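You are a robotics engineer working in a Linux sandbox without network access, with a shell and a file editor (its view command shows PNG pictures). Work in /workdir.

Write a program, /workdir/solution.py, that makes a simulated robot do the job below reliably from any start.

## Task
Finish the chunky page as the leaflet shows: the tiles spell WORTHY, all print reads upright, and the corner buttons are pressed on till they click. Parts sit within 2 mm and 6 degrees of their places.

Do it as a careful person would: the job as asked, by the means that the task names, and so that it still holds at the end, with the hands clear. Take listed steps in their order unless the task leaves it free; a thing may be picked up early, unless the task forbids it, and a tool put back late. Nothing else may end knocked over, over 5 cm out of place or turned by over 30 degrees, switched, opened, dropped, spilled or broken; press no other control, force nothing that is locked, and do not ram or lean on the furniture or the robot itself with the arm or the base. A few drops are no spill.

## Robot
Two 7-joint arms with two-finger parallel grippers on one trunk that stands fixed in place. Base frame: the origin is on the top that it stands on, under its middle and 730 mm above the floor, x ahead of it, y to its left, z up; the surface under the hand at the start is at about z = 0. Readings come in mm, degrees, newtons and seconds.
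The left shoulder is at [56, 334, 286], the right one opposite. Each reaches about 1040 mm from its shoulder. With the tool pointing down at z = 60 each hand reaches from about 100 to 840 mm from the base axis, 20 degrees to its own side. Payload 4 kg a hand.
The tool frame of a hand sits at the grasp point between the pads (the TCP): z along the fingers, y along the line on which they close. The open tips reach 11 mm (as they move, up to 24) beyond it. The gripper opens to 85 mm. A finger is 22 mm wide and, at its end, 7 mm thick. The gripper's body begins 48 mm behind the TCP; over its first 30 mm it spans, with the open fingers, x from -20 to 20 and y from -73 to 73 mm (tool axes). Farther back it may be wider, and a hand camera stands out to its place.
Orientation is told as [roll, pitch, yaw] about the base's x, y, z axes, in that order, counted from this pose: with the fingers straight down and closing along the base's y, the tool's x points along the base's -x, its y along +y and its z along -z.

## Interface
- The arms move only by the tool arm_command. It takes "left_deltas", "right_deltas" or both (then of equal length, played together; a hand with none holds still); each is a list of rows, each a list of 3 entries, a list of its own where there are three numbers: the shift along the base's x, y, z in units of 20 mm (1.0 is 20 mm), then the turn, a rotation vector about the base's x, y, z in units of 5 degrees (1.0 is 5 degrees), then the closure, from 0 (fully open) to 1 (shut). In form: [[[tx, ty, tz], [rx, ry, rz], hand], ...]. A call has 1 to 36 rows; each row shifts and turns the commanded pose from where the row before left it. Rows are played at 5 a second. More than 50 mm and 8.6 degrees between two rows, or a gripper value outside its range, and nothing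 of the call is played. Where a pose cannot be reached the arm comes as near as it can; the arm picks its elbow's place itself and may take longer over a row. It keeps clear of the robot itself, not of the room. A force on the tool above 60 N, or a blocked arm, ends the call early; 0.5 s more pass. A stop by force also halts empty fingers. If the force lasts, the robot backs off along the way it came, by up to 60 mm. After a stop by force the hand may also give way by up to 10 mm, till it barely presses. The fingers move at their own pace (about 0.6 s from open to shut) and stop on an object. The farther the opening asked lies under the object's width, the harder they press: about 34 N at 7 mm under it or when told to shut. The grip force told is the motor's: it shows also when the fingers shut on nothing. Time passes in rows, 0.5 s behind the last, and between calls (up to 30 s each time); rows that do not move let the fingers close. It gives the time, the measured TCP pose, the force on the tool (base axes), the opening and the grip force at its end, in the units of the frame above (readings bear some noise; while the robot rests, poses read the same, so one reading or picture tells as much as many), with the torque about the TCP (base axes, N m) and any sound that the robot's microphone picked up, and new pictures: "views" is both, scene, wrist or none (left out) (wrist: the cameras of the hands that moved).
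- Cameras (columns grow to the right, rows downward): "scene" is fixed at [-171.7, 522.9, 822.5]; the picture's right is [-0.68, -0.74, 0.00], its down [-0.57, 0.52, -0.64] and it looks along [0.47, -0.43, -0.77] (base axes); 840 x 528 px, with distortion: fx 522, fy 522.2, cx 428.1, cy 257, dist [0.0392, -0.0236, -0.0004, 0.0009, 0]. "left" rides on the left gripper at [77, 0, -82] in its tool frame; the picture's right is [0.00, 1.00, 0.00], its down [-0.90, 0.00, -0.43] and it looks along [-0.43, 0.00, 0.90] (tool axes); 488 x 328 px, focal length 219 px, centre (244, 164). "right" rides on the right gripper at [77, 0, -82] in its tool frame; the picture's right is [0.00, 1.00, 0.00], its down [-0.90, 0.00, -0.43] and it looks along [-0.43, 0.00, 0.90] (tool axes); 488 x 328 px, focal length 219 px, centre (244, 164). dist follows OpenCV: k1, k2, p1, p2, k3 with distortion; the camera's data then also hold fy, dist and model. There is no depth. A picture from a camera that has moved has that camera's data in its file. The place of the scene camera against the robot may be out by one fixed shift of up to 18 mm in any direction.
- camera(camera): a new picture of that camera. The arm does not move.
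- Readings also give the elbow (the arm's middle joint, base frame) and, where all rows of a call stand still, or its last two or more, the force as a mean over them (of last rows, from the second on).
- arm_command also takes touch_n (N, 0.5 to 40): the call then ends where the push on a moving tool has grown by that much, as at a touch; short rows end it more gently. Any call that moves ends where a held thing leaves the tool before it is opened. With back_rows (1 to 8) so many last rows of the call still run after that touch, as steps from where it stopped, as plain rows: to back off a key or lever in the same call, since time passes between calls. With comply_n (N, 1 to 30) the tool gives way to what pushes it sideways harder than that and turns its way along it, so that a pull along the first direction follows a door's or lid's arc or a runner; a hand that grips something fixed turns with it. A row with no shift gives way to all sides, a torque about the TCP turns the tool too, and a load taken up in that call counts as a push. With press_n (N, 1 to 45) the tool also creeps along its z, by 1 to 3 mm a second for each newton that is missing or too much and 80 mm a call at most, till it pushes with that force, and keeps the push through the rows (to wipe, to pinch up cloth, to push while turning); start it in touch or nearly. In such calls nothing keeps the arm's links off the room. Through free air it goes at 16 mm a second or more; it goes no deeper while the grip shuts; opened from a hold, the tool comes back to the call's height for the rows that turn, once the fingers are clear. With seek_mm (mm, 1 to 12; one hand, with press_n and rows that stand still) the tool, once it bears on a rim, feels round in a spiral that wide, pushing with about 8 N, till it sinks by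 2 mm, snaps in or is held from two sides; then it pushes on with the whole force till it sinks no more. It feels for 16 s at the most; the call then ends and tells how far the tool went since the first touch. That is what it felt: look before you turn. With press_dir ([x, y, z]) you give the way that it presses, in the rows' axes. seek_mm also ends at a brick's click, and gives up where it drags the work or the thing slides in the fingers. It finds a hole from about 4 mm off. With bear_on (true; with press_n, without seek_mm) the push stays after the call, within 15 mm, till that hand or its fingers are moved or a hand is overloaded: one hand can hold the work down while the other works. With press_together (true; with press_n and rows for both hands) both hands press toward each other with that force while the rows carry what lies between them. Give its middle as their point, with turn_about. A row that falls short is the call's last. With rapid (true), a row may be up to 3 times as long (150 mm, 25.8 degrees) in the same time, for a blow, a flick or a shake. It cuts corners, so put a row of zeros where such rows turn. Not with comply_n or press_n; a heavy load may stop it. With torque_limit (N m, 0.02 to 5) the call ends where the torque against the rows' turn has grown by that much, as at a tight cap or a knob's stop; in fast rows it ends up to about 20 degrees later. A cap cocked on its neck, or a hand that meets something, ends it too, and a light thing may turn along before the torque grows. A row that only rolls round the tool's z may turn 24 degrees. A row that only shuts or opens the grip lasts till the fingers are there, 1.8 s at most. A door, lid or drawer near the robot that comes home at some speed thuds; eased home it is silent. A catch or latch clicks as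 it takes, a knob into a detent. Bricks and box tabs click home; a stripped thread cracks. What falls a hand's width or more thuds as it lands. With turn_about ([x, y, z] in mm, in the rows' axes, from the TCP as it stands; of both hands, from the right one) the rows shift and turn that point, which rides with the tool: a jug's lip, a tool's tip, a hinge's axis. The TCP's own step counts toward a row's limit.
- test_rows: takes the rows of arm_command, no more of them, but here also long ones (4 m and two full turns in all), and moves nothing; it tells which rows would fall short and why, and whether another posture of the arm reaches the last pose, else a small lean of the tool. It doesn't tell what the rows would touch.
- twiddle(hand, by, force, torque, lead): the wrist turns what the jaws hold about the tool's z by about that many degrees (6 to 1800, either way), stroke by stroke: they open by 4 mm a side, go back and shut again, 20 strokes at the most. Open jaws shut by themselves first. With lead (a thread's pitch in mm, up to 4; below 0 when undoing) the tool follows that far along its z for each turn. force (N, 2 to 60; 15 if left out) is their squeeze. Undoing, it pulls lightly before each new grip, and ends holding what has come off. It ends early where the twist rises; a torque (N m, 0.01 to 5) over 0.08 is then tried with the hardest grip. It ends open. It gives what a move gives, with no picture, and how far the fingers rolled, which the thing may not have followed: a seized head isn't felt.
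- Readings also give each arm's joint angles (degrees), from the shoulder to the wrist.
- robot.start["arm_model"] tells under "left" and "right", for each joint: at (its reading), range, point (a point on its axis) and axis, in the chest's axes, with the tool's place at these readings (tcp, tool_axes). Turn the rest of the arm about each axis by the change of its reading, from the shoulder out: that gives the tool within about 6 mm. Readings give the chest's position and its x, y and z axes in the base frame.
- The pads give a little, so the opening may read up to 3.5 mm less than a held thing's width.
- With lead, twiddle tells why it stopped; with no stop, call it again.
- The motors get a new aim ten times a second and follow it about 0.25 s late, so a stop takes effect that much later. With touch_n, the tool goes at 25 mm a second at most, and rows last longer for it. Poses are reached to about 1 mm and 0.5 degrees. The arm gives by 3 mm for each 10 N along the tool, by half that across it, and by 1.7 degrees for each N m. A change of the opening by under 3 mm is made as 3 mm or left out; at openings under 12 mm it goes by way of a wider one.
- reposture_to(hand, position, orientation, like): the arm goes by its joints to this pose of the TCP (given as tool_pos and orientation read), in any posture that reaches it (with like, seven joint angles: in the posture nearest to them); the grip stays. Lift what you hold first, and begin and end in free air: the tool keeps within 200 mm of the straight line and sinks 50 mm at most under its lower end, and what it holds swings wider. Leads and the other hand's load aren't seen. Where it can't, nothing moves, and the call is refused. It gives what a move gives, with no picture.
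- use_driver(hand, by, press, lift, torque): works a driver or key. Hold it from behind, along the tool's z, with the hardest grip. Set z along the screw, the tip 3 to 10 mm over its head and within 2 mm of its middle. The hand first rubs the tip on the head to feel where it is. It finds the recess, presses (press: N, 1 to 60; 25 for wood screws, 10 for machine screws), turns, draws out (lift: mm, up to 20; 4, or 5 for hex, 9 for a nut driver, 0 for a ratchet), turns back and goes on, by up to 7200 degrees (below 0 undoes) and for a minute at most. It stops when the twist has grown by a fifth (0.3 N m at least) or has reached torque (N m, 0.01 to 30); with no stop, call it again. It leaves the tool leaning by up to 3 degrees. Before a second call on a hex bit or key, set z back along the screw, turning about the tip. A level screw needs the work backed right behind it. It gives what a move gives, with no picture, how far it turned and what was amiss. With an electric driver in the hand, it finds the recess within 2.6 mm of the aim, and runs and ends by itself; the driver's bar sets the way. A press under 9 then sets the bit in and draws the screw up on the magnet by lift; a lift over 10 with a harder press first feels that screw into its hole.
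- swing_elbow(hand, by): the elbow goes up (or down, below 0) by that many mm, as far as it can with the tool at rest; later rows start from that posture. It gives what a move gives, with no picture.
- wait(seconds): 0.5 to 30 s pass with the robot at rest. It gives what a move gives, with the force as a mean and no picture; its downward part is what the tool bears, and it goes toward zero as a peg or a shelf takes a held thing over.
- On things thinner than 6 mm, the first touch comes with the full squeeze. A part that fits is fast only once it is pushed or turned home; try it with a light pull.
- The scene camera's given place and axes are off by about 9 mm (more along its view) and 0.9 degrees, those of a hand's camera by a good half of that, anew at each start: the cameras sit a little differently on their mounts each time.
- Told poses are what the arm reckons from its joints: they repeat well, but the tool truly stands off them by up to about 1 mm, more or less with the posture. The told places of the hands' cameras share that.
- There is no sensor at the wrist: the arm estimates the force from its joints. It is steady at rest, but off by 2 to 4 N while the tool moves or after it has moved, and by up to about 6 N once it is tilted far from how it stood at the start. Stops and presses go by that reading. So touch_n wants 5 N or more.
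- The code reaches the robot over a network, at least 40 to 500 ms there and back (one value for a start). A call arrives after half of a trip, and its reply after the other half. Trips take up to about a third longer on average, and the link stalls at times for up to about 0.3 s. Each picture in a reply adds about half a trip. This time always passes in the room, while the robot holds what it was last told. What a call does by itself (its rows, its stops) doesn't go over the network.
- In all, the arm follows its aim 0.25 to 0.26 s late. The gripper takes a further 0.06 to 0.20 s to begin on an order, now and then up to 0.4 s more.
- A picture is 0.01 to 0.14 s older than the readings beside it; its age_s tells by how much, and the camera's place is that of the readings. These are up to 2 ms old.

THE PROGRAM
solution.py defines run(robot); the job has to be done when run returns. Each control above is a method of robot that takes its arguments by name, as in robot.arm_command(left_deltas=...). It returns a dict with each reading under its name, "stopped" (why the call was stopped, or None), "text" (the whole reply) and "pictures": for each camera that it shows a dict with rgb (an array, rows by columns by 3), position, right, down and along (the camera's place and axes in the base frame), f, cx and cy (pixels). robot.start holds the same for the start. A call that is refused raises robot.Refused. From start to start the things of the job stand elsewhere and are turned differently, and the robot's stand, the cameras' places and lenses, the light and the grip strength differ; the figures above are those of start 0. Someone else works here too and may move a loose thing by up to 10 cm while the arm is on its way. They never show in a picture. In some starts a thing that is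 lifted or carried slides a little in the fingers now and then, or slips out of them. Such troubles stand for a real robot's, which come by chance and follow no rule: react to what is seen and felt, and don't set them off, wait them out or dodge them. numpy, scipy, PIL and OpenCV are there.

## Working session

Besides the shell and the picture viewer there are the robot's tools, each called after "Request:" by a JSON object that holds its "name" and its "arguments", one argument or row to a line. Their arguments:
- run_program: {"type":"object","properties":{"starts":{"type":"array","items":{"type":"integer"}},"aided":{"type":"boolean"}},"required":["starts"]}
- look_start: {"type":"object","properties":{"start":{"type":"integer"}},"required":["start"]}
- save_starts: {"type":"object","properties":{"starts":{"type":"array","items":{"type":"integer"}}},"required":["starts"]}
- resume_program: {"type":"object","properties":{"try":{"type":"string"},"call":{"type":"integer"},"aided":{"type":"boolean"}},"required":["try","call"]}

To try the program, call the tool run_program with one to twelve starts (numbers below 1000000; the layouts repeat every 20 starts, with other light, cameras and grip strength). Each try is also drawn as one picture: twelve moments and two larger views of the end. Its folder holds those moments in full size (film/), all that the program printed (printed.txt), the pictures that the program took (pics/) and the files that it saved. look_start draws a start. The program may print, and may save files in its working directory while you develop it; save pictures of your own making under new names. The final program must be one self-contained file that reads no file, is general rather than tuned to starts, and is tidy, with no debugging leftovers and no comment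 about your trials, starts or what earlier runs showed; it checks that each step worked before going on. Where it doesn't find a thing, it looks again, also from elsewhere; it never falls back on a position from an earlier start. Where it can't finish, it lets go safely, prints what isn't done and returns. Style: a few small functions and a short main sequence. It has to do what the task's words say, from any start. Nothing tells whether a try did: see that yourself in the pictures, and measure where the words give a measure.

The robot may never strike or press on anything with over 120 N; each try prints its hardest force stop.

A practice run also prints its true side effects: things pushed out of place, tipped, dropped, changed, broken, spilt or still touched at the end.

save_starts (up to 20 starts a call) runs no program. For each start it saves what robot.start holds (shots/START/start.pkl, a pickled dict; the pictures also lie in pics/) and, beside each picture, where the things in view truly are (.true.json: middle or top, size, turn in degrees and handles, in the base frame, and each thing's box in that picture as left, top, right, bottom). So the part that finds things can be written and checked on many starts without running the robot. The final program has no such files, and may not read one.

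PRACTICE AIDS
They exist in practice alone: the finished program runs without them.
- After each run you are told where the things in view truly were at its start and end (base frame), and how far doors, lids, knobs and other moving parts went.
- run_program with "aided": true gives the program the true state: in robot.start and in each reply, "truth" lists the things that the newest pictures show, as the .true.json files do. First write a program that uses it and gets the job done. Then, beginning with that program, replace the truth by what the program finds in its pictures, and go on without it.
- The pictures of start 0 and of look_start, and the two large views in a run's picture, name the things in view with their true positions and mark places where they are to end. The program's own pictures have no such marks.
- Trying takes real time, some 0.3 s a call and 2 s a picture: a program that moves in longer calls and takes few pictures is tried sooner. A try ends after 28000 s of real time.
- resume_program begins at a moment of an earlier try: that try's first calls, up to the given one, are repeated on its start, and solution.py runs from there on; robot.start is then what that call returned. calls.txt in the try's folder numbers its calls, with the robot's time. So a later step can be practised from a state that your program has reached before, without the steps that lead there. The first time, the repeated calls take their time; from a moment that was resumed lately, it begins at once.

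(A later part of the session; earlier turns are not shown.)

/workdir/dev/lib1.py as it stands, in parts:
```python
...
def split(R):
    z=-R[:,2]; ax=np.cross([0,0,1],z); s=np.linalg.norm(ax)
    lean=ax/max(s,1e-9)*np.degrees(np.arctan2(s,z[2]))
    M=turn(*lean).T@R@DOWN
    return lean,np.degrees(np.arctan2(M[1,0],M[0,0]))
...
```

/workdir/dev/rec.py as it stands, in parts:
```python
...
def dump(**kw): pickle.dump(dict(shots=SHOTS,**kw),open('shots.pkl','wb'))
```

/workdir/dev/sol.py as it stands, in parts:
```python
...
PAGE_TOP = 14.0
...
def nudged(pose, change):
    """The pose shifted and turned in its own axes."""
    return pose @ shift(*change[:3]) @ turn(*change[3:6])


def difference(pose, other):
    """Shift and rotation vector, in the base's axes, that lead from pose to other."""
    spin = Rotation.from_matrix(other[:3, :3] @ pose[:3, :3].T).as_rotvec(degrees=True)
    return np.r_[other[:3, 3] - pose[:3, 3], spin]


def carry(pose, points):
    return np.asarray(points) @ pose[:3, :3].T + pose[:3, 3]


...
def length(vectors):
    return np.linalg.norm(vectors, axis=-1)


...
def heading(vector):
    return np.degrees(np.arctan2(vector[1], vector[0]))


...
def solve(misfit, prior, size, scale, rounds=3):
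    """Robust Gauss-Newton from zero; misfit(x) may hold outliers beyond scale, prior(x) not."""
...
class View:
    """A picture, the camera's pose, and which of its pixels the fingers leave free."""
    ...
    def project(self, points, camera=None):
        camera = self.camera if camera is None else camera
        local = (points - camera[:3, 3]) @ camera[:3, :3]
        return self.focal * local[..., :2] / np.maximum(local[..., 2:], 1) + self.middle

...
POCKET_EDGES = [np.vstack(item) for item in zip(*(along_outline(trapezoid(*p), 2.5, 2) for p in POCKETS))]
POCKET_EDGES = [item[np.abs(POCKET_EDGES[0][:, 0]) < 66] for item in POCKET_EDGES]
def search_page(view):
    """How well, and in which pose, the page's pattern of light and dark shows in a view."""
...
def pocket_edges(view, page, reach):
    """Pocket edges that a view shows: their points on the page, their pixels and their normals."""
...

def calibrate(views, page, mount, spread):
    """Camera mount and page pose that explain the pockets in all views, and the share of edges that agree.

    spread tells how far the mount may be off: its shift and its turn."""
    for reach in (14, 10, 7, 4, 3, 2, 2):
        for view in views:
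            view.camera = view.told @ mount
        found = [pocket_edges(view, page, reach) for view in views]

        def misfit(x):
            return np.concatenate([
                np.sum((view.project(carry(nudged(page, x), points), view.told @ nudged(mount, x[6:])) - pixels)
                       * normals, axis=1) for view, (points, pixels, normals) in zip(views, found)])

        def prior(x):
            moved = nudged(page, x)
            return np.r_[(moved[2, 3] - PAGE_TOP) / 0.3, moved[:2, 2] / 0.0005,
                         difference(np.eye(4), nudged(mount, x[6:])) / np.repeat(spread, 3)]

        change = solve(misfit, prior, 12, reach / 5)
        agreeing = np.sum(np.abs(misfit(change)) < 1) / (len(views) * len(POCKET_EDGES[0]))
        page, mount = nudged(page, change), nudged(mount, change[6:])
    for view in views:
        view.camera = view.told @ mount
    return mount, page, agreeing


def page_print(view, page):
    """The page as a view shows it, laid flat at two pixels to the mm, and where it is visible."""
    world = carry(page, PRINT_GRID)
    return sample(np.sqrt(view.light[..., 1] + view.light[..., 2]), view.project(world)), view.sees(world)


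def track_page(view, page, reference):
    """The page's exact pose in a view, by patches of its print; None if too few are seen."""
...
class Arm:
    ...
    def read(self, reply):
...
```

Request:
{"name": "run_program", "arguments": {
  "starts": [2,3,4,5,7,8,10,11,12,13,14,17],
  "aided": true
}}

```text
start 2: the program ran to its end; ended at 398 s after 192 calls; force stops 0; side effects: none; picture: runs/010_start2/film.png
truly, at the start (base frame, mm): pink letter tile middle [208.0, 320.0, 15.0], turned 46.0 degrees; orange letter tile middle [358.0, -170.0, 15.0], turned -14.0 degrees; yellow letter tile middle [395.0, 309.0, 15.0], turned 92.0 degrees; green letter tile middle [133.0, 123.0, 7.0], turned -82.0 degrees; teal letter tile middle [294.0, 337.0, 13.0], turned -21.0 degrees; blue letter tile middle [410.0, 268.0, 15.0], turned -14.0 degrees; verse plaque middle [318.0, 159.0, 15.0], turned -59.0 degrees; large chunky butterfly middle [326.0, -221.0, 16.0], turned -9.0 degrees; small chunky butterfly middle [316.0, -448.0, 16.0], turned 82.0 degrees; gold chunky butterfly middle [458.0, -451.0, 16.0], turned 177.0 degrees; corner button middle [471.0, -226.0, 13.0], turned -36.0 degrees; corner button middle [406.0, -377.0, 13.0], turned -50.0 degrees; corner button middle [273.0, -322.0, 13.0], turned -80.0 degrees; corner button middle [264.0, -202.0, 13.0], turned -8.0 degrees; page leaflet middle [627.0, -70.0, 133.0], turned -90.0 degrees; blue project board middle [355.0, -70.0, 8.0], turned -90.0 degrees
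truly, at the end (base frame, mm): pink letter tile middle [208.0, 320.0, 15.0], turned 46.0 degrees; orange letter tile middle [358.0, -170.0, 15.0], turned -14.0 degrees; yellow letter tile middle [395.0, 309.0, 15.0], turned 92.0 degrees; green letter tile middle [133.0, 123.0, 7.0], turned -82.0 degrees; teal letter tile middle [294.0, 337.0, 13.0], turned -21.0 degrees; blue letter tile middle [410.0, 268.0, 15.0], turned -14.0 degrees; verse plaque middle [318.0, 159.0, 15.0], turned -59.0 degrees; large chunky butterfly middle [326.0, -221.0, 16.0], turned -9.0 degrees; small chunky butterfly middle [316.0, -448.0, 16.0], turned 82.0 degrees; gold chunky butterfly middle [458.0, -451.0, 16.0], turned 177.0 degrees; corner button middle [471.0, -226.0, 13.0], turned -36.0 degrees; corner button middle [406.0, -377.0, 13.0], turned -50.0 degrees; corner button middle [273.0, -322.0, 13.0], turned -80.0 degrees; corner button middle [264.0, -202.0, 13.0], turned -8.0 degrees; shut orange tin middle [308.0, 492.0, 11.0], turned -110.0 degrees; blue ribbon reel middle [345.0, -565.0, 9.0], turned -90.0 degrees

start 3: the program ran to its end; ended at 360 s after 196 calls; force stops 0; side effects: none; picture: runs/010_start3/film.png
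truly, at the start (base frame, mm): pink letter tile middle [181.0, 193.0, 7.0], turned 72.0 degrees; orange letter tile middle [437.0, -72.0, 15.0], turned 73.0 degrees; yellow letter tile middle [316.0, 372.0, 15.0], turned -179.0 degrees; green letter tile middle [142.0, 146.0, 7.0], turned -134.0 degrees; teal letter tile middle [136.0, 227.0, 7.0], turned 172.0 degrees; blue letter tile middle [473.0, 286.0, 15.0], turned -78.0 degrees; verse plaque middle [332.0, 440.0, 13.0], turned 177.0 degrees; large chunky butterfly middle [437.0, 147.0, 16.0], turned -82.0 degrees; small chunky butterfly middle [389.0, -317.0, 16.0], turned 21.0 degrees; gold chunky butterfly middle [393.0, -385.0, 10.0], turned 172.0 degrees; corner button middle [376.0, -114.0, 13.0], turned -178.0 degrees; corner button middle [364.0, -267.0, 13.0], turned -16.0 degrees; corner button middle [272.0, -254.0, 13.0], turned 30.0 degrees; corner button middle [261.0, -346.0, 13.0], turned -147.0 degrees; page leaflet middle [629.0, 21.0, 133.0], turned -90.0 degrees; blue project board middle [355.0, 30.0, 8.0], turned -90.0 degrees
truly, at the end (base frame, mm): pink letter tile middle [181.0, 193.0, 7.0], turned 72.0 degrees; orange letter tile middle [437.0, -72.0, 15.0], turned 73.0 degrees; yellow letter tile middle [316.0, 372.0, 15.0], turned -179.0 degrees; green letter tile middle [142.0, 146.0, 7.0], turned -134.0 degrees; teal letter tile middle [136.0, 227.0, 7.0], turned 172.0 degrees; blue letter tile middle [417.0, 303.0, 15.0], turned -81.0 degrees; verse plaque middle [332.0, 440.0, 13.0], turned 177.0 degrees; large chunky butterfly middle [437.0, 147.0, 16.0], turned -82.0 degrees; small chunky butterfly middle [389.0, -317.0, 16.0], turned 21.0 degrees; gold chunky butterfly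 middle [393.0, -385.0, 10.0], turned 172.0 degrees; corner button middle [376.0, -114.0, 13.0], turned -178.0 degrees; corner button middle [364.0, -267.0, 13.0], turned -16.0 degrees; corner button middle [272.0, -254.0, 13.0], turned 30.0 degrees; corner button middle [261.0, -346.0, 13.0], turned -147.0 degrees; shut green tin middle [357.0, 525.0, 11.0], turned -85.0 degrees; blue ribbon reel middle [345.0, -465.0, 9.0], turned -90.0 degrees

start 4: the program ran to its end; ended at 363 s after 192 calls; force stops 0; side effects: none; picture: runs/010_start4/film.png
truly, at the start (base frame, mm): pink letter tile middle [84.0, 214.0, 7.0], turned 20.0 degrees; orange letter tile middle [473.0, -50.0, 15.0], turned 110.0 degrees; yellow letter tile middle [340.0, 447.0, 7.0], turned -137.0 degrees; green letter tile middle [115.0, 141.0, 7.0], turned 28.0 degrees; teal letter tile middle [190.0, 121.0, 13.0], turned 136.0 degrees; blue letter tile middle [378.0, 344.0, 15.0], turned 32.0 degrees; verse plaque middle [494.0, 313.0, 15.0], turned 72.0 degrees; large chunky butterfly middle [383.0, -96.0, 16.0], turned -24.0 degrees; small chunky butterfly middle [480.0, -225.0, 16.0], turned -97.0 degrees; gold chunky butterfly middle [383.0, -262.0, 16.0], turned -118.0 degrees; corner button middle [473.0, -11.0, 13.0], turned -150.0 degrees; corner button middle [472.0, -287.0, 13.0], turned -75.0 degrees; corner button middle [184.0, -273.0, 5.0], turned 106.0 degrees; corner button middle [197.0, -219.0, 13.0], turned 103.0 degrees; page leaflet middle [627.0, 30.0, 133.0], turned -90.0 degrees; chunky page middle [335.0, 30.0, 14.0], turned -90.0 degrees
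truly, at the end (base frame, mm): pink letter tile middle [84.0, 214.0, 7.0], turned 20.0 degrees; orange letter tile middle [473.0, -50.0, 15.0], turned 110.0 degrees; yellow letter tile middle [340.0, 447.0, 7.0], turned -137.0 degrees; green letter tile middle [115.0, 141.0, 7.0], turned 28.0 degrees; teal letter tile middle [190.0, 121.0, 13.0], turned 136.0 degrees; blue letter tile middle [378.0, 344.0, 15.0], turned 32.0 degrees; verse plaque middle [494.0, 313.0, 15.0], turned 72.0 degrees; large chunky butterfly middle [383.0, -96.0, 16.0], turned -24.0 degrees; small chunky butterfly middle [480.0, -225.0, 16.0], turned -97.0 degrees; gold chunky butterfly middle [383.0, -262.0, 16.0], turned -118.0 degrees; corner button middle [473.0, -11.0, 13.0], turned -150.0 degrees; corner button middle [472.0, -287.0, 13.0], turned -75.0 degrees; corner button middle [184.0, -273.0, 5.0], turned 106.0 degrees; corner button middle [197.0, -219.0, 13.0], turned 103.0 degrees; shut green tin middle [357.0, 525.0, 11.0], turned -85.0 degrees; blue ribbon reel middle [345.0, -465.0, 9.0], turned -90.0 degrees

start 5: the program ran to its end; ended at 434 s after 194 calls; force stops 0; side effects: none; picture: runs/010_start5/film.png
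truly, at the start (base frame, mm): pink letter tile middle [21.0, 93.0, 7.0], turned 33.0 degrees; orange letter tile middle [408.0, 150.0, 15.0], turned 11.0 degrees; green letter tile middle [176.0, 211.0, 15.0], turned 12.0 degrees; teal letter tile middle [255.0, 305.0, 15.0], turned -26.0 degrees; blue letter tile middle [262.0, 207.0, 15.0], turned 124.0 degrees; verse plaque middle [407.0, 278.0, 15.0], turned -132.0 degrees; large chunky butterfly middle [385.0, -152.0, 16.0], turned -116.0 degrees; small chunky butterfly middle [261.0, -363.0, 16.0], turned -43.0 degrees; gold chunky butterfly middle [477.0, -288.0, 8.0], turned 56.0 degrees; corner button middle [454.0, 12.0, 13.0], turned 97.0 degrees; corner button middle [360.0, -360.0, 13.0], turned 96.0 degrees; corner button middle [193.0, -127.0, 13.0], turned -176.0 degrees; corner button middle [97.0, -100.0, 5.0], turned -89.0 degrees; page leaflet middle [577.0, -20.0, 133.0], turned -90.0 degrees; chunky page middle [285.0, -20.0, 14.0], turned -90.0 degrees; blue project board middle [305.0, -20.0, 8.0], turned -90.0 degrees
truly, at the end (base frame, mm): pink letter tile middle [21.0, 93.0, 7.0], turned 33.0 degrees; orange letter tile middle [408.0, 150.0, 15.0], turned 11.0 degrees; yellow letter tile middle [270.0, 346.0, 15.0], turned 164.0 degrees; green letter tile middle [176.0, 211.0, 15.0], turned 12.0 degrees; teal letter tile middle [255.0, 305.0, 15.0], turned -26.0 degrees; blue letter tile middle [262.0, 207.0, 15.0], turned 124.0 degrees; verse plaque middle [407.0, 278.0, 15.0], turned -132.0 degrees; large chunky butterfly middle [385.0, -152.0, 16.0], turned -116.0 degrees; small chunky butterfly middle [261.0, -363.0, 16.0], turned -43.0 degrees; gold chunky butterfly middle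 [477.0, -288.0, 8.0], turned 56.0 degrees; corner button middle [454.0, 12.0, 13.0], turned 97.0 degrees; corner button middle [360.0, -360.0, 13.0], turned 96.0 degrees; corner button middle [193.0, -127.0, 13.0], turned -176.0 degrees; corner button middle [97.0, -100.0, 5.0], turned -89.0 degrees; shut green tin middle [307.0, 475.0, 11.0], turned -85.0 degrees; blue ribbon reel middle [295.0, -515.0, 9.0], turned -90.0 degrees

start 7: the program ran to its end; ended at 356 s after 191 calls; force stops 0; side effects: none; picture: runs/010_start7/film.png
truly, at the start (base frame, mm): orange letter tile middle [440.0, -103.0, 15.0], turned -167.0 degrees; yellow letter tile middle [391.0, 227.0, 15.0], turned -146.0 degrees; green letter tile middle [126.0, -120.0, 7.0], turned 12.0 degrees; teal letter tile middle [233.0, 174.0, 15.0], turned 0.0 degrees; blue letter tile middle [349.0, 244.0, 15.0], turned 100.0 degrees; verse plaque middle [323.0, 366.0, 15.0], turned -91.0 degrees; large chunky butterfly middle [437.0, -32.0, 16.0], turned -106.0 degrees; small chunky butterfly middle [346.0, -288.0, 16.0], turned 61.0 degrees; gold chunky butterfly middle [455.0, -287.0, 16.0], turned -155.0 degrees; corner button middle [437.0, -155.0, 13.0], turned 166.0 degrees; corner button middle [323.0, -386.0, 13.0], turned 115.0 degrees; corner button middle [56.0, 60.0, 5.0], turned -130.0 degrees; corner button middle [132.0, -245.0, 5.0], turned 91.0 degrees; page leaflet middle [577.0, -20.0, 133.0], turned -90.0 degrees; blue project board middle [305.0, -20.0, 8.0], turned -90.0 degrees; chunky page middle [285.0, -20.0, 14.0], turned -90.0 degrees
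truly, at the end (base frame, mm): pink letter tile middle [258.0, 252.0, 15.0], turned -155.0 degrees; orange letter tile middle [440.0, -103.0, 15.0], turned -167.0 degrees; yellow letter tile middle [391.0, 227.0, 15.0], turned -146.0 degrees; green letter tile middle [126.0, -120.0, 7.0], turned 12.0 degrees; teal letter tile middle [233.0, 174.0, 15.0], turned 0.0 degrees; blue letter tile middle [349.0, 244.0, 15.0], turned 100.0 degrees; verse plaque middle [323.0, 366.0, 15.0], turned -91.0 degrees; large chunky butterfly middle [437.0, -32.0, 16.0], turned -106.0 degrees; small chunky butterfly middle [346.0, -288.0, 16.0], turned 61.0 degrees; gold chunky butterfly middle [455.0, -287.0, 16.0], turned -155.0 degrees; corner button middle [437.0, -155.0, 13.0], turned 166.0 degrees; corner button middle [323.0, -386.0, 13.0], turned 115.0 degrees; corner button middle [56.0, 60.0, 5.0], turned -130.0 degrees; corner button middle [132.0, -245.0, 5.0], turned 91.0 degrees; shut green tin middle [307.0, 475.0, 11.0], turned -85.0 degrees; blue ribbon reel middle [295.0, -515.0, 9.0], turned -90.0 degrees

start 8: the program ran to its end; ended at 355 s after 188 calls; force stops 0; side effects: none; picture: runs/010_start8/film.png
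truly, at the start (base frame, mm): pink letter tile middle [181.0, 257.0, 7.0], turned -178.0 degrees; orange letter tile middle [354.0, 132.0, 15.0], turned 82.0 degrees; yellow letter tile middle [441.0, 299.0, 15.0], turned 28.0 degrees; green letter tile middle [297.0, 260.0, 15.0], turned -104.0 degrees; teal letter tile middle [177.0, -27.0, 10.0], turned -37.0 degrees; blue letter tile middle [438.0, 179.0, 15.0], turned 4.0 degrees; verse plaque middle [370.0, 283.0, 15.0], turned -171.0 degrees; large chunky butterfly middle [452.0, -201.0, 16.0], turned 94.0 degrees; small chunky butterfly middle [418.0, -336.0, 16.0], turned -119.0 degrees; gold chunky butterfly middle [480.0, -410.0, 16.0], turned 16.0 degrees; corner button middle [312.0, -242.0, 13.0], turned 37.0 degrees; corner button middle [353.0, -312.0, 13.0], turned -153.0 degrees; corner button middle [199.0, -120.0, 13.0], turned 172.0 degrees; corner button middle [196.0, -351.0, 13.0], turned -144.0 degrees; page leaflet middle [627.0, -70.0, 133.0], turned -90.0 degrees; blue project board middle [355.0, -70.0, 8.0], turned -90.0 degrees
truly, at the end (base frame, mm): pink letter tile middle [181.0, 257.0, 7.0], turned -178.0 degrees; orange letter tile middle [354.0, 132.0, 15.0], turned 82.0 degrees; yellow letter tile middle [441.0, 299.0, 15.0], turned 28.0 degrees; green letter tile middle [297.0, 260.0, 15.0], turned -104.0 degrees; teal letter tile middle [177.0, -27.0, 10.0], turned -37.0 degrees; blue letter tile middle [438.0, 179.0, 15.0], turned 4.0 degrees; verse plaque middle [370.0, 283.0, 15.0], turned -171.0 degrees; large chunky butterfly middle [452.0, -201.0, 16.0], turned 94.0 degrees; small chunky butterfly middle [418.0, -336.0, 16.0], turned -119.0 degrees; gold chunky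 butterfly middle [480.0, -410.0, 16.0], turned 16.0 degrees; corner button middle [312.0, -242.0, 13.0], turned 37.0 degrees; corner button middle [353.0, -312.0, 13.0], turned -153.0 degrees; corner button middle [199.0, -120.0, 13.0], turned 172.0 degrees; corner button middle [196.0, -351.0, 13.0], turned -144.0 degrees; shut orange tin middle [308.0, 492.0, 11.0], turned -110.0 degrees; blue ribbon reel middle [345.0, -565.0, 9.0], turned -90.0 degrees

start 10: the program ran to its end; ended at 392 s after 189 calls; force stops 0; side effects: none; picture: runs/010_start10/film.png
truly, at the start (base frame, mm): pink letter tile middle [186.0, 204.0, 11.0], turned -101.0 degrees; orange letter tile middle [493.0, 208.0, 15.0], turned -39.0 degrees; yellow letter tile middle [448.0, 409.0, 15.0], turned 152.0 degrees; green letter tile middle [288.0, 467.0, 15.0], turned 20.0 degrees; teal letter tile middle [205.0, 93.0, 15.0], turned -167.0 degrees; blue letter tile middle [381.0, 465.0, 15.0], turned 162.0 degrees; verse plaque middle [467.0, 306.0, 15.0], turned 101.0 degrees; large chunky butterfly middle [484.0, 8.0, 16.0], turned -100.0 degrees; small chunky butterfly middle [391.0, -147.0, 16.0], turned 135.0 degrees; gold chunky butterfly middle [489.0, -210.0, 16.0], turned -77.0 degrees; corner button middle [312.0, -64.0, 13.0], turned -6.0 degrees; corner button middle [356.0, -240.0, 13.0], turned -147.0 degrees; corner button middle [298.0, -239.0, 13.0], turned -24.0 degrees; corner button middle [252.0, -93.0, 13.0], turned -165.0 degrees; page leaflet middle [627.0, 80.0, 133.0], turned -90.0 degrees; blue project board middle [355.0, 80.0, 8.0], turned -90.0 degrees
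truly, at the end (base frame, mm): pink letter tile middle [186.0, 204.0, 11.0], turned -101.0 degrees; orange letter tile middle [493.0, 208.0, 15.0], turned -39.0 degrees; yellow letter tile middle [448.0, 409.0, 15.0], turned 152.0 degrees; green letter tile middle [288.0, 467.0, 15.0], turned 20.0 degrees; teal letter tile middle [205.0, 93.0, 15.0], turned -167.0 degrees; blue letter tile middle [381.0, 465.0, 15.0], turned 162.0 degrees; verse plaque middle [467.0, 306.0, 15.0], turned 101.0 degrees; large chunky butterfly middle [484.0, 8.0, 16.0], turned -100.0 degrees; small chunky butterfly middle [391.0, -147.0, 16.0], turned 135.0 degrees; gold chunky butterfly middle [489.0, -210.0, 16.0], turned -77.0 degrees; corner button middle [312.0, -64.0, 13.0], turned -6.0 degrees; corner button middle [356.0, -240.0, 13.0], turned -147.0 degrees; corner button middle [298.0, -239.0, 13.0], turned -24.0 degrees; corner button middle [252.0, -93.0, 13.0], turned -165.0 degrees; shut green tin middle [357.0, 575.0, 11.0], turned -85.0 degrees; blue ribbon reel middle [345.0, -415.0, 9.0], turned -90.0 degrees

start 11: the program ran to its end; ended at 424 s after 190 calls; force stops 0; side effects: none; picture: runs/010_start11/film.png
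truly, at the start (base frame, mm): pink letter tile middle [309.0, 254.0, 15.0], turned -140.0 degrees; orange letter tile middle [477.0, -9.0, 15.0], turned -134.0 degrees; yellow letter tile middle [512.0, 179.0, 15.0], turned 90.0 degrees; teal letter tile middle [219.0, 156.0, 15.0], turned -168.0 degrees; blue letter tile middle [370.0, 172.0, 15.0], turned -113.0 degrees; verse plaque middle [335.0, 336.0, 13.0], turned 82.0 degrees; large chunky butterfly middle [492.0, -192.0, 16.0], turned -97.0 degrees; small chunky butterfly middle [370.0, -405.0, 16.0], turned -170.0 degrees; gold chunky butterfly middle [488.0, -459.0, 16.0], turned -23.0 degrees; corner button middle [349.0, 46.0, 13.0], turned 94.0 degrees; corner button middle [436.0, -343.0, 13.0], turned -156.0 degrees; corner button middle [252.0, -197.0, 13.0], turned 120.0 degrees; page leaflet middle [627.0, -70.0, 133.0], turned -90.0 degrees; blue project board middle [355.0, -70.0, 8.0], turned -90.0 degrees; chunky page middle [335.0, -70.0, 14.0], turned -90.0 degrees; shut green tin middle [357.0, 425.0, 11.0], turned -85.0 degrees
truly, at the end (base frame, mm): pink letter tile middle [309.0, 254.0, 15.0], turned -140.0 degrees; orange letter tile middle [477.0, -9.0, 15.0], turned -134.0 degrees; yellow letter tile middle [512.0, 179.0, 15.0], turned 90.0 degrees; green letter tile middle [57.0, 139.0, 7.0], turned 20.0 degrees; teal letter tile middle [219.0, 156.0, 15.0], turned -168.0 degrees; blue letter tile middle [370.0, 172.0, 15.0], turned -113.0 degrees; verse plaque middle [335.0, 336.0, 13.0], turned 82.0 degrees; large chunky butterfly middle [492.0, -192.0, 16.0], turned -97.0 degrees; small chunky butterfly middle [370.0, -405.0, 16.0], turned -170.0 degrees; gold chunky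 butterfly middle [488.0, -459.0, 16.0], turned -23.0 degrees; corner button middle [349.0, 46.0, 13.0], turned 94.0 degrees; corner button middle [436.0, -343.0, 13.0], turned -156.0 degrees; corner button middle [181.0, -337.0, 5.0], turned 107.0 degrees; corner button middle [252.0, -197.0, 13.0], turned 120.0 degrees; shut orange tin middle [308.0, 492.0, 11.0], turned -110.0 degrees; blue ribbon reel middle [345.0, -565.0, 9.0], turned -90.0 degrees

start 12: the program ran to its end; ended at 465 s after 199 calls; force stops 0; side effects: none; picture: runs/010_start12/film.png
truly, at the start (base frame, mm): pink letter tile middle [169.0, 344.0, 15.0], turned 115.0 degrees; orange letter tile middle [382.0, 234.0, 15.0], turned -151.0 degrees; yellow letter tile middle [333.0, 389.0, 15.0], turned 59.0 degrees; green letter tile middle [140.0, 272.0, 13.0], turned -49.0 degrees; teal letter tile middle [182.0, 429.0, 15.0], turned 42.0 degrees; blue letter tile middle [334.0, 469.0, 15.0], turned 108.0 degrees; verse plaque middle [466.0, 344.0, 14.0], turned 107.0 degrees; large chunky butterfly middle [323.0, -89.0, 16.0], turned -69.0 degrees; small chunky butterfly middle [432.0, -228.0, 16.0], turned -153.0 degrees; gold chunky butterfly middle [395.0, -154.0, 16.0], turned 158.0 degrees; corner button middle [440.0, -52.0, 13.0], turned -130.0 degrees; corner button middle [376.0, -333.0, 5.0], turned 52.0 degrees; corner button middle [165.0, -229.0, 13.0], turned 156.0 degrees; corner button middle [207.0, -164.0, 13.0], turned -54.0 degrees; page leaflet middle [585.0, 69.0, 133.0], turned -90.0 degrees; blue project board middle [305.0, 80.0, 8.0], turned -90.0 degrees
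truly, at the end (base frame, mm): pink letter tile middle [169.0, 344.0, 15.0], turned 115.0 degrees; orange letter tile middle [382.0, 234.0, 15.0], turned -151.0 degrees; yellow letter tile middle [333.0, 389.0, 15.0], turned 59.0 degrees; green letter tile middle [140.0, 272.0, 13.0], turned -49.0 degrees; teal letter tile middle [182.0, 429.0, 15.0], turned 42.0 degrees; blue letter tile middle [272.0, 403.0, 15.0], turned 111.0 degrees; verse plaque middle [466.0, 344.0, 14.0], turned 107.0 degrees; large chunky butterfly middle [323.0, -89.0, 16.0], turned -69.0 degrees; small chunky butterfly middle [432.0, -228.0, 16.0], turned -153.0 degrees; gold chunky butterfly middle [395.0, -154.0, 16.0], turned 158.0 degrees; corner button middle [440.0, -52.0, 13.0], turned -130.0 degrees; corner button middle [376.0, -333.0, 5.0], turned 52.0 degrees; corner button middle [165.0, -229.0, 13.0], turned 156.0 degrees; corner button middle [207.0, -164.0, 13.0], turned -54.0 degrees; shut green tin middle [307.0, 575.0, 11.0], turned -85.0 degrees; blue ribbon reel middle [295.0, -415.0, 9.0], turned -90.0 degrees

start 13: the program ran to its end; ended at 343 s after 192 calls; force stops 0; side effects: none; picture: runs/010_start13/film.png
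truly, at the start (base frame, mm): pink letter tile middle [178.0, 283.0, 10.0], turned 143.0 degrees; orange letter tile middle [407.0, 235.0, 15.0], turned 40.0 degrees; yellow letter tile middle [392.0, 292.0, 15.0], turned -117.0 degrees; green letter tile middle [223.0, 134.0, 15.0], turned 102.0 degrees; teal letter tile middle [239.0, 426.0, 15.0], turned 77.0 degrees; blue letter tile middle [332.0, 318.0, 15.0], turned -129.0 degrees; verse plaque middle [411.0, 426.0, 15.0], turned 98.0 degrees; large chunky butterfly middle [396.0, -103.0, 16.0], turned -141.0 degrees; small chunky butterfly middle [423.0, -325.0, 16.0], turned -170.0 degrees; gold chunky butterfly middle [469.0, -219.0, 16.0], turned -11.0 degrees; corner button middle [463.0, -69.0, 13.0], turned 76.0 degrees; corner button middle [341.0, -229.0, 13.0], turned 135.0 degrees; corner button middle [302.0, -365.0, 13.0], turned 129.0 degrees; corner button middle [271.0, -121.0, 13.0], turned -145.0 degrees; page leaflet middle [627.0, 30.0, 133.0], turned -90.0 degrees; shut green tin middle [357.0, 525.0, 11.0], turned -85.0 degrees
truly, at the end (base frame, mm): pink letter tile middle [148.0, 373.0, 10.0], turned -162.0 degrees; orange letter tile middle [407.0, 235.0, 15.0], turned 40.0 degrees; yellow letter tile middle [392.0, 292.0, 15.0], turned -117.0 degrees; green letter tile middle [223.0, 134.0, 15.0], turned 102.0 degrees; teal letter tile middle [239.0, 426.0, 15.0], turned 77.0 degrees; blue letter tile middle [332.0, 318.0, 15.0], turned -129.0 degrees; verse plaque middle [411.0, 426.0, 15.0], turned 98.0 degrees; large chunky butterfly middle [396.0, -103.0, 16.0], turned -141.0 degrees; small chunky butterfly middle [423.0, -325.0, 16.0], turned -170.0 degrees; gold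 chunky butterfly middle [469.0, -219.0, 16.0], turned -11.0 degrees; corner button middle [463.0, -69.0, 13.0], turned 76.0 degrees; corner button middle [341.0, -229.0, 13.0], turned 135.0 degrees; corner button middle [302.0, -365.0, 13.0], turned 129.0 degrees; corner button middle [271.0, -121.0, 13.0], turned -145.0 degrees; shut green tin middle [357.0, 525.0, 11.0], turned -85.0 degrees; blue ribbon reel middle [345.0, -465.0, 9.0], turned -90.0 degrees

start 14: the program ran to its end; ended at 446 s after 192 calls; force stops 0; side effects: none; picture: runs/010_start14/film.png
truly, at the start (base frame, mm): pink letter tile middle [282.0, 404.0, 15.0], turned -104.0 degrees; orange letter tile middle [370.0, 261.0, 15.0], turned 96.0 degrees; yellow letter tile middle [381.0, 390.0, 15.0], turned 105.0 degrees; green letter tile middle [181.0, 71.0, 10.0], turned 152.0 degrees; teal letter tile middle [199.0, 491.0, 15.0], turned -157.0 degrees; blue letter tile middle [358.0, 496.0, 15.0], turned -66.0 degrees; verse plaque middle [473.0, 387.0, 15.0], turned -70.0 degrees; large chunky butterfly middle [366.0, -84.0, 16.0], turned 101.0 degrees; small chunky butterfly middle [332.0, -166.0, 16.0], turned 141.0 degrees; gold chunky butterfly middle [371.0, -236.0, 16.0], turned -42.0 degrees; corner button middle [335.0, -25.0, 13.0], turned -74.0 degrees; corner button middle [524.0, -200.0, 5.0], turned -110.0 degrees; corner button middle [181.0, -5.0, 5.0], turned -47.0 degrees; corner button middle [184.0, -93.0, 5.0], turned -89.0 degrees; chunky page middle [335.0, 130.0, 14.0], turned -90.0 degrees; blue project board middle [355.0, 130.0, 8.0], turned -90.0 degrees
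truly, at the end (base frame, mm): pink letter tile middle [282.0, 404.0, 15.0], turned -104.0 degrees; orange letter tile middle [370.0, 261.0, 15.0], turned 96.0 degrees; yellow letter tile middle [339.0, 355.0, 15.0], turned 105.0 degrees; green letter tile middle [181.0, 71.0, 10.0], turned 152.0 degrees; teal letter tile middle [199.0, 491.0, 15.0], turned -157.0 degrees; blue letter tile middle [358.0, 496.0, 15.0], turned -66.0 degrees; verse plaque middle [473.0, 387.0, 15.0], turned -70.0 degrees; large chunky butterfly middle [366.0, -84.0, 16.0], turned 101.0 degrees; small chunky butterfly middle [332.0, -166.0, 16.0], turned 141.0 degrees; gold chunky butterfly middle [371.0, -236.0, 16.0], turned -42.0 degrees; corner button middle [335.0, -25.0, 13.0], turned -74.0 degrees; corner button middle [524.0, -200.0, 5.0], turned -110.0 degrees; corner button middle [181.0, -5.0, 5.0], turned -47.0 degrees; corner button middle [184.0, -93.0, 5.0], turned -89.0 degrees; shut green tin middle [357.0, 625.0, 11.0], turned -85.0 degrees; blue ribbon reel middle [345.0, -365.0, 9.0], turned -90.0 degrees

start 17: the program ran to its end; ended at 414 s after 198 calls; force stops 0; side effects: none; picture: runs/010_start17/film.png
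truly, at the start (base frame, mm): pink letter tile middle [158.0, 325.0, 7.0], turned 178.0 degrees; orange letter tile middle [474.0, 134.0, 15.0], turned -118.0 degrees; yellow letter tile middle [502.0, 346.0, 15.0], turned -91.0 degrees; green letter tile middle [298.0, 167.0, 15.0], turned -73.0 degrees; teal letter tile middle [139.0, 69.0, 7.0], turned -61.0 degrees; blue letter tile middle [427.0, 396.0, 15.0], turned 163.0 degrees; verse plaque middle [324.0, 258.0, 15.0], turned -126.0 degrees; large chunky butterfly middle [471.0, -81.0, 16.0], turned -4.0 degrees; small chunky butterfly middle [527.0, -302.0, 9.0], turned -8.0 degrees; gold chunky butterfly middle [328.0, -381.0, 11.0], turned -9.0 degrees; corner button middle [371.0, -72.0, 13.0], turned -85.0 degrees; corner button middle [382.0, -249.0, 13.0], turned 28.0 degrees; corner button middle [211.0, -263.0, 13.0], turned 123.0 degrees; corner button middle [184.0, -120.0, 5.0], turned 151.0 degrees; page leaflet middle [627.0, 30.0, 133.0], turned -90.0 degrees; blue project board middle [355.0, 30.0, 8.0], turned -90.0 degrees
truly, at the end (base frame, mm): pink letter tile middle [158.0, 325.0, 7.0], turned 178.0 degrees; orange letter tile middle [474.0, 134.0, 15.0], turned -118.0 degrees; yellow letter tile middle [502.0, 346.0, 15.0], turned -91.0 degrees; green letter tile middle [298.0, 167.0, 15.0], turned -73.0 degrees; teal letter tile middle [139.0, 69.0, 7.0], turned -61.0 degrees; blue letter tile middle [427.0, 396.0, 15.0], turned 163.0 degrees; verse plaque middle [324.0, 258.0, 15.0], turned -126.0 degrees; large chunky butterfly middle [471.0, -81.0, 16.0], turned -4.0 degrees; small chunky butterfly middle [527.0, -302.0, 9.0], turned -8.0 degrees; gold chunky butterfly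 middle [328.0, -381.0, 11.0], turned -9.0 degrees; corner button middle [371.0, -72.0, 13.0], turned -85.0 degrees; corner button middle [382.0, -249.0, 13.0], turned 28.0 degrees; corner button middle [211.0, -263.0, 13.0], turned 123.0 degrees; corner button middle [184.0, -120.0, 5.0], turned 151.0 degrees; shut green tin middle [357.0, 525.0, 11.0], turned -85.0 degrees; blue ribbon reel middle [345.0, -465.0, 9.0], turned -90.0 degrees
```

```bash
cd /workdir; for s in runs/010_*; do echo $s; grep -E "^(page|right|left|NO VIEW|blocked|   !|Trace)|things" $s/log.txt | cut -c1-160; done
```

```text
runs/010_start10
page [342.  80.  14.] -88.0
right 3 0.94 [337.13  80.15  14.68] -90.31 [-0.15 -2.05 -3.16 -0.13  0.29 -0.04]
left 3 0.95 [336.38  80.01  14.42] -89.45 [ 3.53  2.57  2.76  0.35  0.29 -0.35]
14 things
runs/010_start11
page [ 346. -124.   14.] -92.0
right 3 0.85 [336.04 -69.58  14.46] -90.28 [-0.74 -0.41  0.63  0.45 -0.52  0.25]
left 3 0.96 [335.63 -70.16  14.7 ] -89.7 [ 0.67  3.08  2.11 -0.27 -0.06 -0.28]
14 things
runs/010_start12
page [288.  92.  14.] -88.0
right 3 0.94 [285.94  79.77  13.77] -89.7 [-3.98 -2.91 -2.93  0.27  0.44 -0.03]
left 3 0.97 [286.29  80.51  13.97] -89.44 [-1.09  1.69 -7.29  0.08  0.71 -1.04]
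14 things
runs/010_start13
page [338.  24.  14.] -92.0
right 3 0.51 [341.37  37.71  15.51] -89.62 [ 7.36 -8.04  1.4  -1.55 -1.76 -0.98]
left 3 0.93 [336.18  30.34  13.81] -89.37 [ 1.83 -5.41 -4.44 -0.05  1.02 -0.29]
14 things
runs/010_start14
page [336. 136.  14.] -88.0
right 3 0.62 [334.33 133.07  14.2 ] -89.75 [-0.17 -0.72  4.08 -0.2   1.19 -0.72]
left 3 0.93 [336.08 129.34  14.06] -90.59 [-0.41 -2.55 -6.96  0.14 -0.32  0.57]
14 things
runs/010_start17
page [322.  30.  14.] -88.0
right 3 0.94 [335.87  29.26  13.67] -90.48 [ 0.28  2.67  3.16 -0.2  -0.59  0.62]
left 3 0.55 [329.56  23.8   13.54] -93.24 [ 6.66  0.84 -3.73  1.4  -1.21  2.77]
14 things
runs/010_start2
page [340. -50.  14.] -88.0
right 3 0.98 [335.49 -70.21  14.04] -89.78 [-1.24  2.47 -3.96 -0.61  0.14 -0.26]
left 3 0.95 [335.6  -70.27  14.75] -89.36 [-3.07 -1.41  3.6   0.29 -0.22 -0.01]
14 things
runs/010_start3
page [336.  24.  14.] -88.0
right 3 0.94 [336.2   30.3   14.56] -90.1 [ 2.32 -0.9  -1.58 -0.08  0.08 -0.07]
left 3 0.94 [336.18  30.02  13.62] -89.86 [ 7.53  0.02  2.72 -0.2  -0.18 -0.64]
14 things
runs/010_start4
page [332.  18.  14.] -88.0
right 3 0.94 [336.62  30.88  15.22] -89.31 [-2.28  2.49  3.49 -0.04  0.71 -0.13]
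left 3 0.94 [335.84  30.27  14.28] -89.5 [-2.18 -2.24  9.27 -0.27 -0.37 -0.29]
14 things
runs/010_start5
page [288. -24.  14.] -88.0
right 3 0.95 [285.83 -20.44  14.03] -89.05 [ 1.79  0.42  3.   -0.3  -0.02 -1.31]
left 3 0.96 [285.1  -19.59  14.35] -89.7 [-2.28  3.26  0.18  0.14  0.17 -0.37]
14 things
runs/010_start7
page [290.   4.  14.] -92.0
right 3 0.94 [285.61 -20.84  13.92] -89.68 [ 2.96 -1.09  0.2   0.1   0.57 -0.27]
left 3 0.96 [285.83 -18.81  14.25] -90.51 [ 1.86 -1.   -2.33 -0.36 -0.92 -0.16]
14 things
   ! test_rows None  ["left hand would fall short: row 6, 7 (row 6: the arm would meet the robot's body; short by 18.0 mm and 4.0 degrees; no clear posture reac
   ! test_rows None  ["left hand would fall short: row 8, 9 (row 8: the arm would meet the robot's body; short by 14.0 mm and 3.0 degrees; no clear posture reac
   ! test_rows None  ["left hand would fall short: row 8, 9 (row 8: the arm would meet the robot's body; short by 13.0 mm and 3.0 degrees; no clear posture reac
runs/010_start8
page [324. -72.  14.] -92.0
right 3 0.93 [336.38 -69.81  13.52] -90.24 [-0.49 -3.01  3.18  0.2  -0.14 -0.11]
left 3 0.95 [336.1  -69.83  14.  ] -89.52 [-1.1   0.9   1.24 -0.03  0.13 -0.33]
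14 things
```

```bash
cd /workdir; python - <<'E'
import re
s=open('src/c_page.py').read()
a=s.index('def calibrate('); b=s.index('def page_print(')
new='''def edge_misfit(view, pose, edges, camera=None):
    points, pixels, normals = edges
    return np.sum((view.project(carry(pose, points), camera) - pixels) * normals, axis=1)


def fit_pockets(view, page):
    """The page's pose in one view, from a rough one, and the pocket edges that it rests on."""
    for reach in (8, 6, 4, 3, 2, 2):
        edges = pocket_edges(view, page, reach)
        change = solve(lambda x: edge_misfit(view, nudged(page, x), edges),
                       lambda x: x / [4, 4, 4, 0.5, 0.5, 2], 6, reach / 5)
        page = nudged(page, change)
    return page, edges


def calibrate(views):
    """Camera mount and page pose that explain the pockets in all views, and the share of edges that agree."""
    pages, found = zip(*(fit_pockets(view, search_page(view)[1]) for view in views))
    page, mount = pages[0], np.eye(4)

    def misfit(x):
        return np.concatenate([edge_misfit(view, nudged(page, x), edges, view.told @ nudged(mount, x[6:]))
                               for view, edges in zip(views, found)])

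    def prior(x):
        moved = nudged(page, x)
        return np.r_[(moved[2, 3] - PAGE_TOP) / 0.1, moved[:2, 2] / 0.0005,
                     difference(np.eye(4), nudged(mount, x[6:])) / np.repeat([8, 0.6], 3)]

    for scale in (4, 2, 1, 0.4, 0.4):
        change = solve(misfit, prior, 12, scale)
        page, mount = nudged(page, change), nudged(mount, change[6:])
    for view in views:
        view.camera = view.told @ mount
    return mount, page, np.sum(np.abs(misfit(np.zeros(12))) < 1) / (len(views) * len(POCKET_EDGES[0]))


'''
open('src/c_page.py','w').write(s[:a]+new+s[b:])
E
cat > dev/mk.sh <<'E'
#!/bin/bash
cd /workdir
first=1; : > dev/sol.py
for f in src/[a-y]_*.py; do cat $f >> dev/sol.py; done
E
chmod +x dev/mk.sh; dev/mk.sh
cat > dev/data.py <<'E'
import sys,pickle,glob,os
sys.path.insert(0,'/workdir/dev')
from sol import *
np.set_printoptions(precision=2,suppress=True,linewidth=160)
KEY={'pink':'W','orange l':'O','yellow l':'R','green l':'T','teal':'H','blue l':'Y','verse':'plaque','large':'large','small':'small','gold':'gold','corner':'button'}
def key(n):
    for k,v in KEY.items():
        if n.startswith(k): return v
def mkview(s,mount):
    p=dict(s['pic']); p['rgb']=cv2.imdecode(p['rgb'],1)
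    return View(p,mount,s['tool'],s['w'])
def load(run): return pickle.load(open(f'/workdir/runs/{run}/shots.pkl','rb'))
RUNS=['009_start0']+['010_start%d'%k for k in (2,3,4,5,7,8,10,11,12,13,14,17)]
def mosaic(ims,cols,name,size=None):
    h=max(i.shape[0] for i in ims); w=max(i.shape[1] for i in ims)
    rows=(len(ims)+cols-1)//cols; M=np.zeros((rows*h,cols*w,3),np.uint8)
    for k,i in enumerate(ims):
        if i.dtype!=np.uint8: i=(np.clip(i,0,1)*255).astype(np.uint8)
        if i.ndim==2: i=np.dstack([i]*3)
        M[k//cols*h:k//cols*h+i.shape[0],k%cols*w:k%cols*w+i.shape[1]]=i
    cv2.imwrite(name,M[...,::-1])
E
cat > dev/t5.py <<'E'
from data import *
import time
CAL={}
for r in RUNS:
    D=load(r)
    for h in('right','left'):
        V=[mkview(s,np.eye(4)) for s in D['shots'] if s['hand']==h and s['tag']=='page']
        t=time.time(); m,p,ag=calibrate(V); ex=fit_pockets(V[-1],p)[0]
        CAL[r,h]=dict(mount=m,page=p,reference=page_print(V[-1],ex))
        tr=[track_page(v,p,CAL[r,h]['reference']) for v in V]
        fp=[fit_pockets(v,p)[0] for v in V]
        print(r,h,round(ag,2),p[:3,3],round(heading(p[:,0]),2),difference(np.eye(4),m),[None if a is None else round(length(difference(a,b)[:2]),2) for a,b in zip(tr,fp)],round(time.time()-t,1))
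pickle.dump(CAL,open('/workdir/dev/cal.pkl','wb'))
E
cd dev; python t5.py
```

```text
009_start0 right 0.87 [336.03  29.99  14.57] -90.26 [-1.36 -0.36  7.69  0.06  0.42  0.49] [np.float64(0.06), np.float64(0.04), np.float64(0.0)] 2.5
009_start0 left 0.94 [336.08  30.13  13.86] -89.37 [-3.88 -3.97  0.32  0.71 -0.02 -0.59] [np.float64(0.03), np.float64(0.06), np.float64(0.0)] 2.5
010_start2 right 0.98 [335.49 -70.21  14.01] -89.77 [-1.24  2.44 -3.94 -0.61  0.14 -0.26] [np.float64(0.07), np.float64(0.08), np.float64(0.0)] 2.5
010_start2 left 0.95 [335.62 -70.27  14.29] -89.46 [-2.98 -1.9   4.05  0.18 -0.25  0.08] [np.float64(0.06), np.float64(0.08), np.float64(0.0)] 2.4
010_start3 right 0.94 [336.2   30.31  14.21] -90.03 [ 2.24 -1.31 -1.23 -0.18  0.1  -0.13] [np.float64(0.06), np.float64(0.08), np.float64(0.0)] 2.5
010_start3 left 0.94 [336.18  30.02  13.85] -89.83 [ 7.5   0.27  2.49 -0.14 -0.17 -0.67] [np.float64(0.0), np.float64(0.07), np.float64(0.0)] 2.5
010_start4 right 0.94 [336.61  30.9   14.44] -89.19 [-2.37  1.66  4.24 -0.24  0.75 -0.25] [np.float64(0.07), np.float64(0.08), np.float64(0.0)] 2.4
010_start4 left 0.94 [335.85  30.27  14.12] -89.52 [-2.14 -2.41  9.43 -0.31 -0.38 -0.26] [np.float64(0.02), np.float64(0.06), np.float64(0.0)] 2.5
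010_start5 right 0.95 [285.83 -20.44  14.01] -89.03 [ 1.78  0.4   3.02 -0.3  -0.01 -1.33] [np.float64(0.1), np.float64(0.11), np.float64(0.0)] 2.5
010_start5 left 0.96 [285.11 -19.59  14.14] -89.75 [-2.25  3.01  0.39  0.08  0.15 -0.32] [np.float64(0.06), np.float64(0.09), np.float64(0.0)] 2.5
010_start7 right 0.94 [285.62 -20.84  13.97] -89.67 [ 2.95 -1.05  0.16  0.11  0.58 -0.28] [np.float64(0.11), np.float64(0.13), np.float64(0.0)] 2.3
010_start7 left 0.96 [285.84 -18.82  14.1 ] -90.56 [ 1.9  -1.17 -2.17 -0.39 -0.93 -0.11] [np.float64(0.05), np.float64(0.08), np.float64(0.0)] 2.4
010_start8 right 0.93 [336.37 -69.82  13.89] -90.29 [-0.44 -2.74  2.83  0.25 -0.15 -0.07] [np.float64(0.1), np.float64(0.09), np.float64(0.0)] 2.3
010_start8 left 0.95 [336.1  -69.83  14.  ] -89.53 [-1.1   0.9   1.24 -0.03  0.13 -0.32] [np.float64(0.03), np.float64(0.08), np.float64(0.0)] 2.4
010_start10 right 0.94 [337.15  80.15  14.24] -90.26 [-0.26 -2.58 -2.73 -0.25  0.32 -0.09] [np.float64(0.03), np.float64(0.06), np.float64(0.0)] 2.4
010_start10 left 0.95 [336.39  80.01  14.09] -89.49 [ 3.57  2.31  3.07  0.31  0.28 -0.32] [np.float64(0.04), np.float64(0.05), np.float64(0.0)] 2.4
010_start11 right 0.85 [336.08 -69.57  14.11] -90.32 [-0.71 -0.65  0.95  0.41 -0.53  0.28] [np.float64(0.09), np.float64(0.12), np.float64(0.0)] 2.2
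010_start11 left 0.96 [335.64 -70.17  14.26] -89.78 [ 0.73  2.6   2.53 -0.39 -0.08 -0.21] [np.float64(0.03), np.float64(0.09), np.float64(0.0)] 2.4
010_start12 right 0.94 [285.93  79.76  13.92] -89.72 [-3.95 -2.75 -3.07  0.3   0.43 -0.02] [np.float64(0.06), np.float64(0.05), np.float64(0.0)] 2.3
010_start12 left 0.97 [286.29  80.51  13.99] -89.43 [-1.09  1.71 -7.32  0.09  0.71 -1.05] [np.float64(0.07), np.float64(0.07), np.float64(0.0)] 2.5
010_start13 right 0.97 [336.17  30.26  14.02] -90.43 [ 0.14  6.94  3.52 -0.05  0.26 -0.17] [np.float64(0.08), np.float64(0.03), np.float64(0.0)] 2.3
010_start13 left 0.93 [336.18  30.34  13.93] -89.35 [ 1.83 -5.28 -4.56 -0.02  1.02 -0.31] [np.float64(0.04), np.float64(0.08), np.float64(0.0)] 2.4
010_start14 right 0.95 [336.35 130.71  14.23] -91.55 [ 6.96  0.45  4.45 -0.16  0.12  1.02] [np.float64(0.05), np.float64(0.06), np.float64(0.0)] 2.3
010_start14 left 0.93 [336.07 129.34  14.01] -90.61 [-0.4  -2.6  -6.91  0.13 -0.33  0.6 ] [np.float64(0.12), np.float64(0.06), np.float64(0.0)] 2.5
010_start17 right 0.94 [335.87  29.24  13.86] -90.54 [ 0.31  2.86  2.99 -0.16 -0.6   0.68] [np.float64(0.05), np.float64(0.06), np.float64(0.0)] 2.4
010_start17 left 0.94 [335.93  29.89  14.07] -89.66 [-7.89 -3.35 -4.68  0.18  0.23 -0.85] [np.float64(0.02), np.float64(0.05), np.float64(0.0)] 2.4
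```

```bash
cd /workdir/dev; cat >> data.py <<'E'
CAL=pickle.load(open('/workdir/dev/cal.pkl','rb')) if os.path.exists('/workdir/dev/cal.pkl') else None
def looks(runs=None):
    for r in runs or RUNS:
        for s in load(r)['shots']:
            if not s['tag'].startswith('look'): continue
            w=s['tag'].split(); c=np.array([float(w[-2]),float(w[-1])]); name=' '.join(w[1:-2])
            ts=[t for t in s['truth'] if t['name']==name and length(np.array(t['centre'][:2])-c)<5]
            if ts: yield r,s,key(name),ts[0]
def crop(v,c,half=32,z=3):
    p=v.project(np.array(c,float)); M=np.float32([[z,0,z*(half-p[0])],[0,z,z*(half-p[1])]])
    return cv2.warpAffine(v.rgb,M,(2*half*z,2*half*z),flags=cv2.INTER_CUBIC),M
E
cat > t6.py <<'E'
from data import *
ims=[]
for r,s,k,t in looks():
    if t['tilt']>5:
        v=mkview(s,CAL[r,s['hand']]['mount']); im=crop(v,t['centre'],half=54 if k=='plaque' else 36,z=2)[0]
        im=cv2.resize(im,(144,144)); im=(np.clip(im,0,1)*255).astype(np.uint8)
        cv2.putText(im,f"{r[9:]} {k} {t['tilt']}",(2,11),0,0.4,(255,0,0),1); ims.append(im)
print(len(ims)); mosaic(ims,9,'a.png')
E
python t6.py
```

```text
42
```

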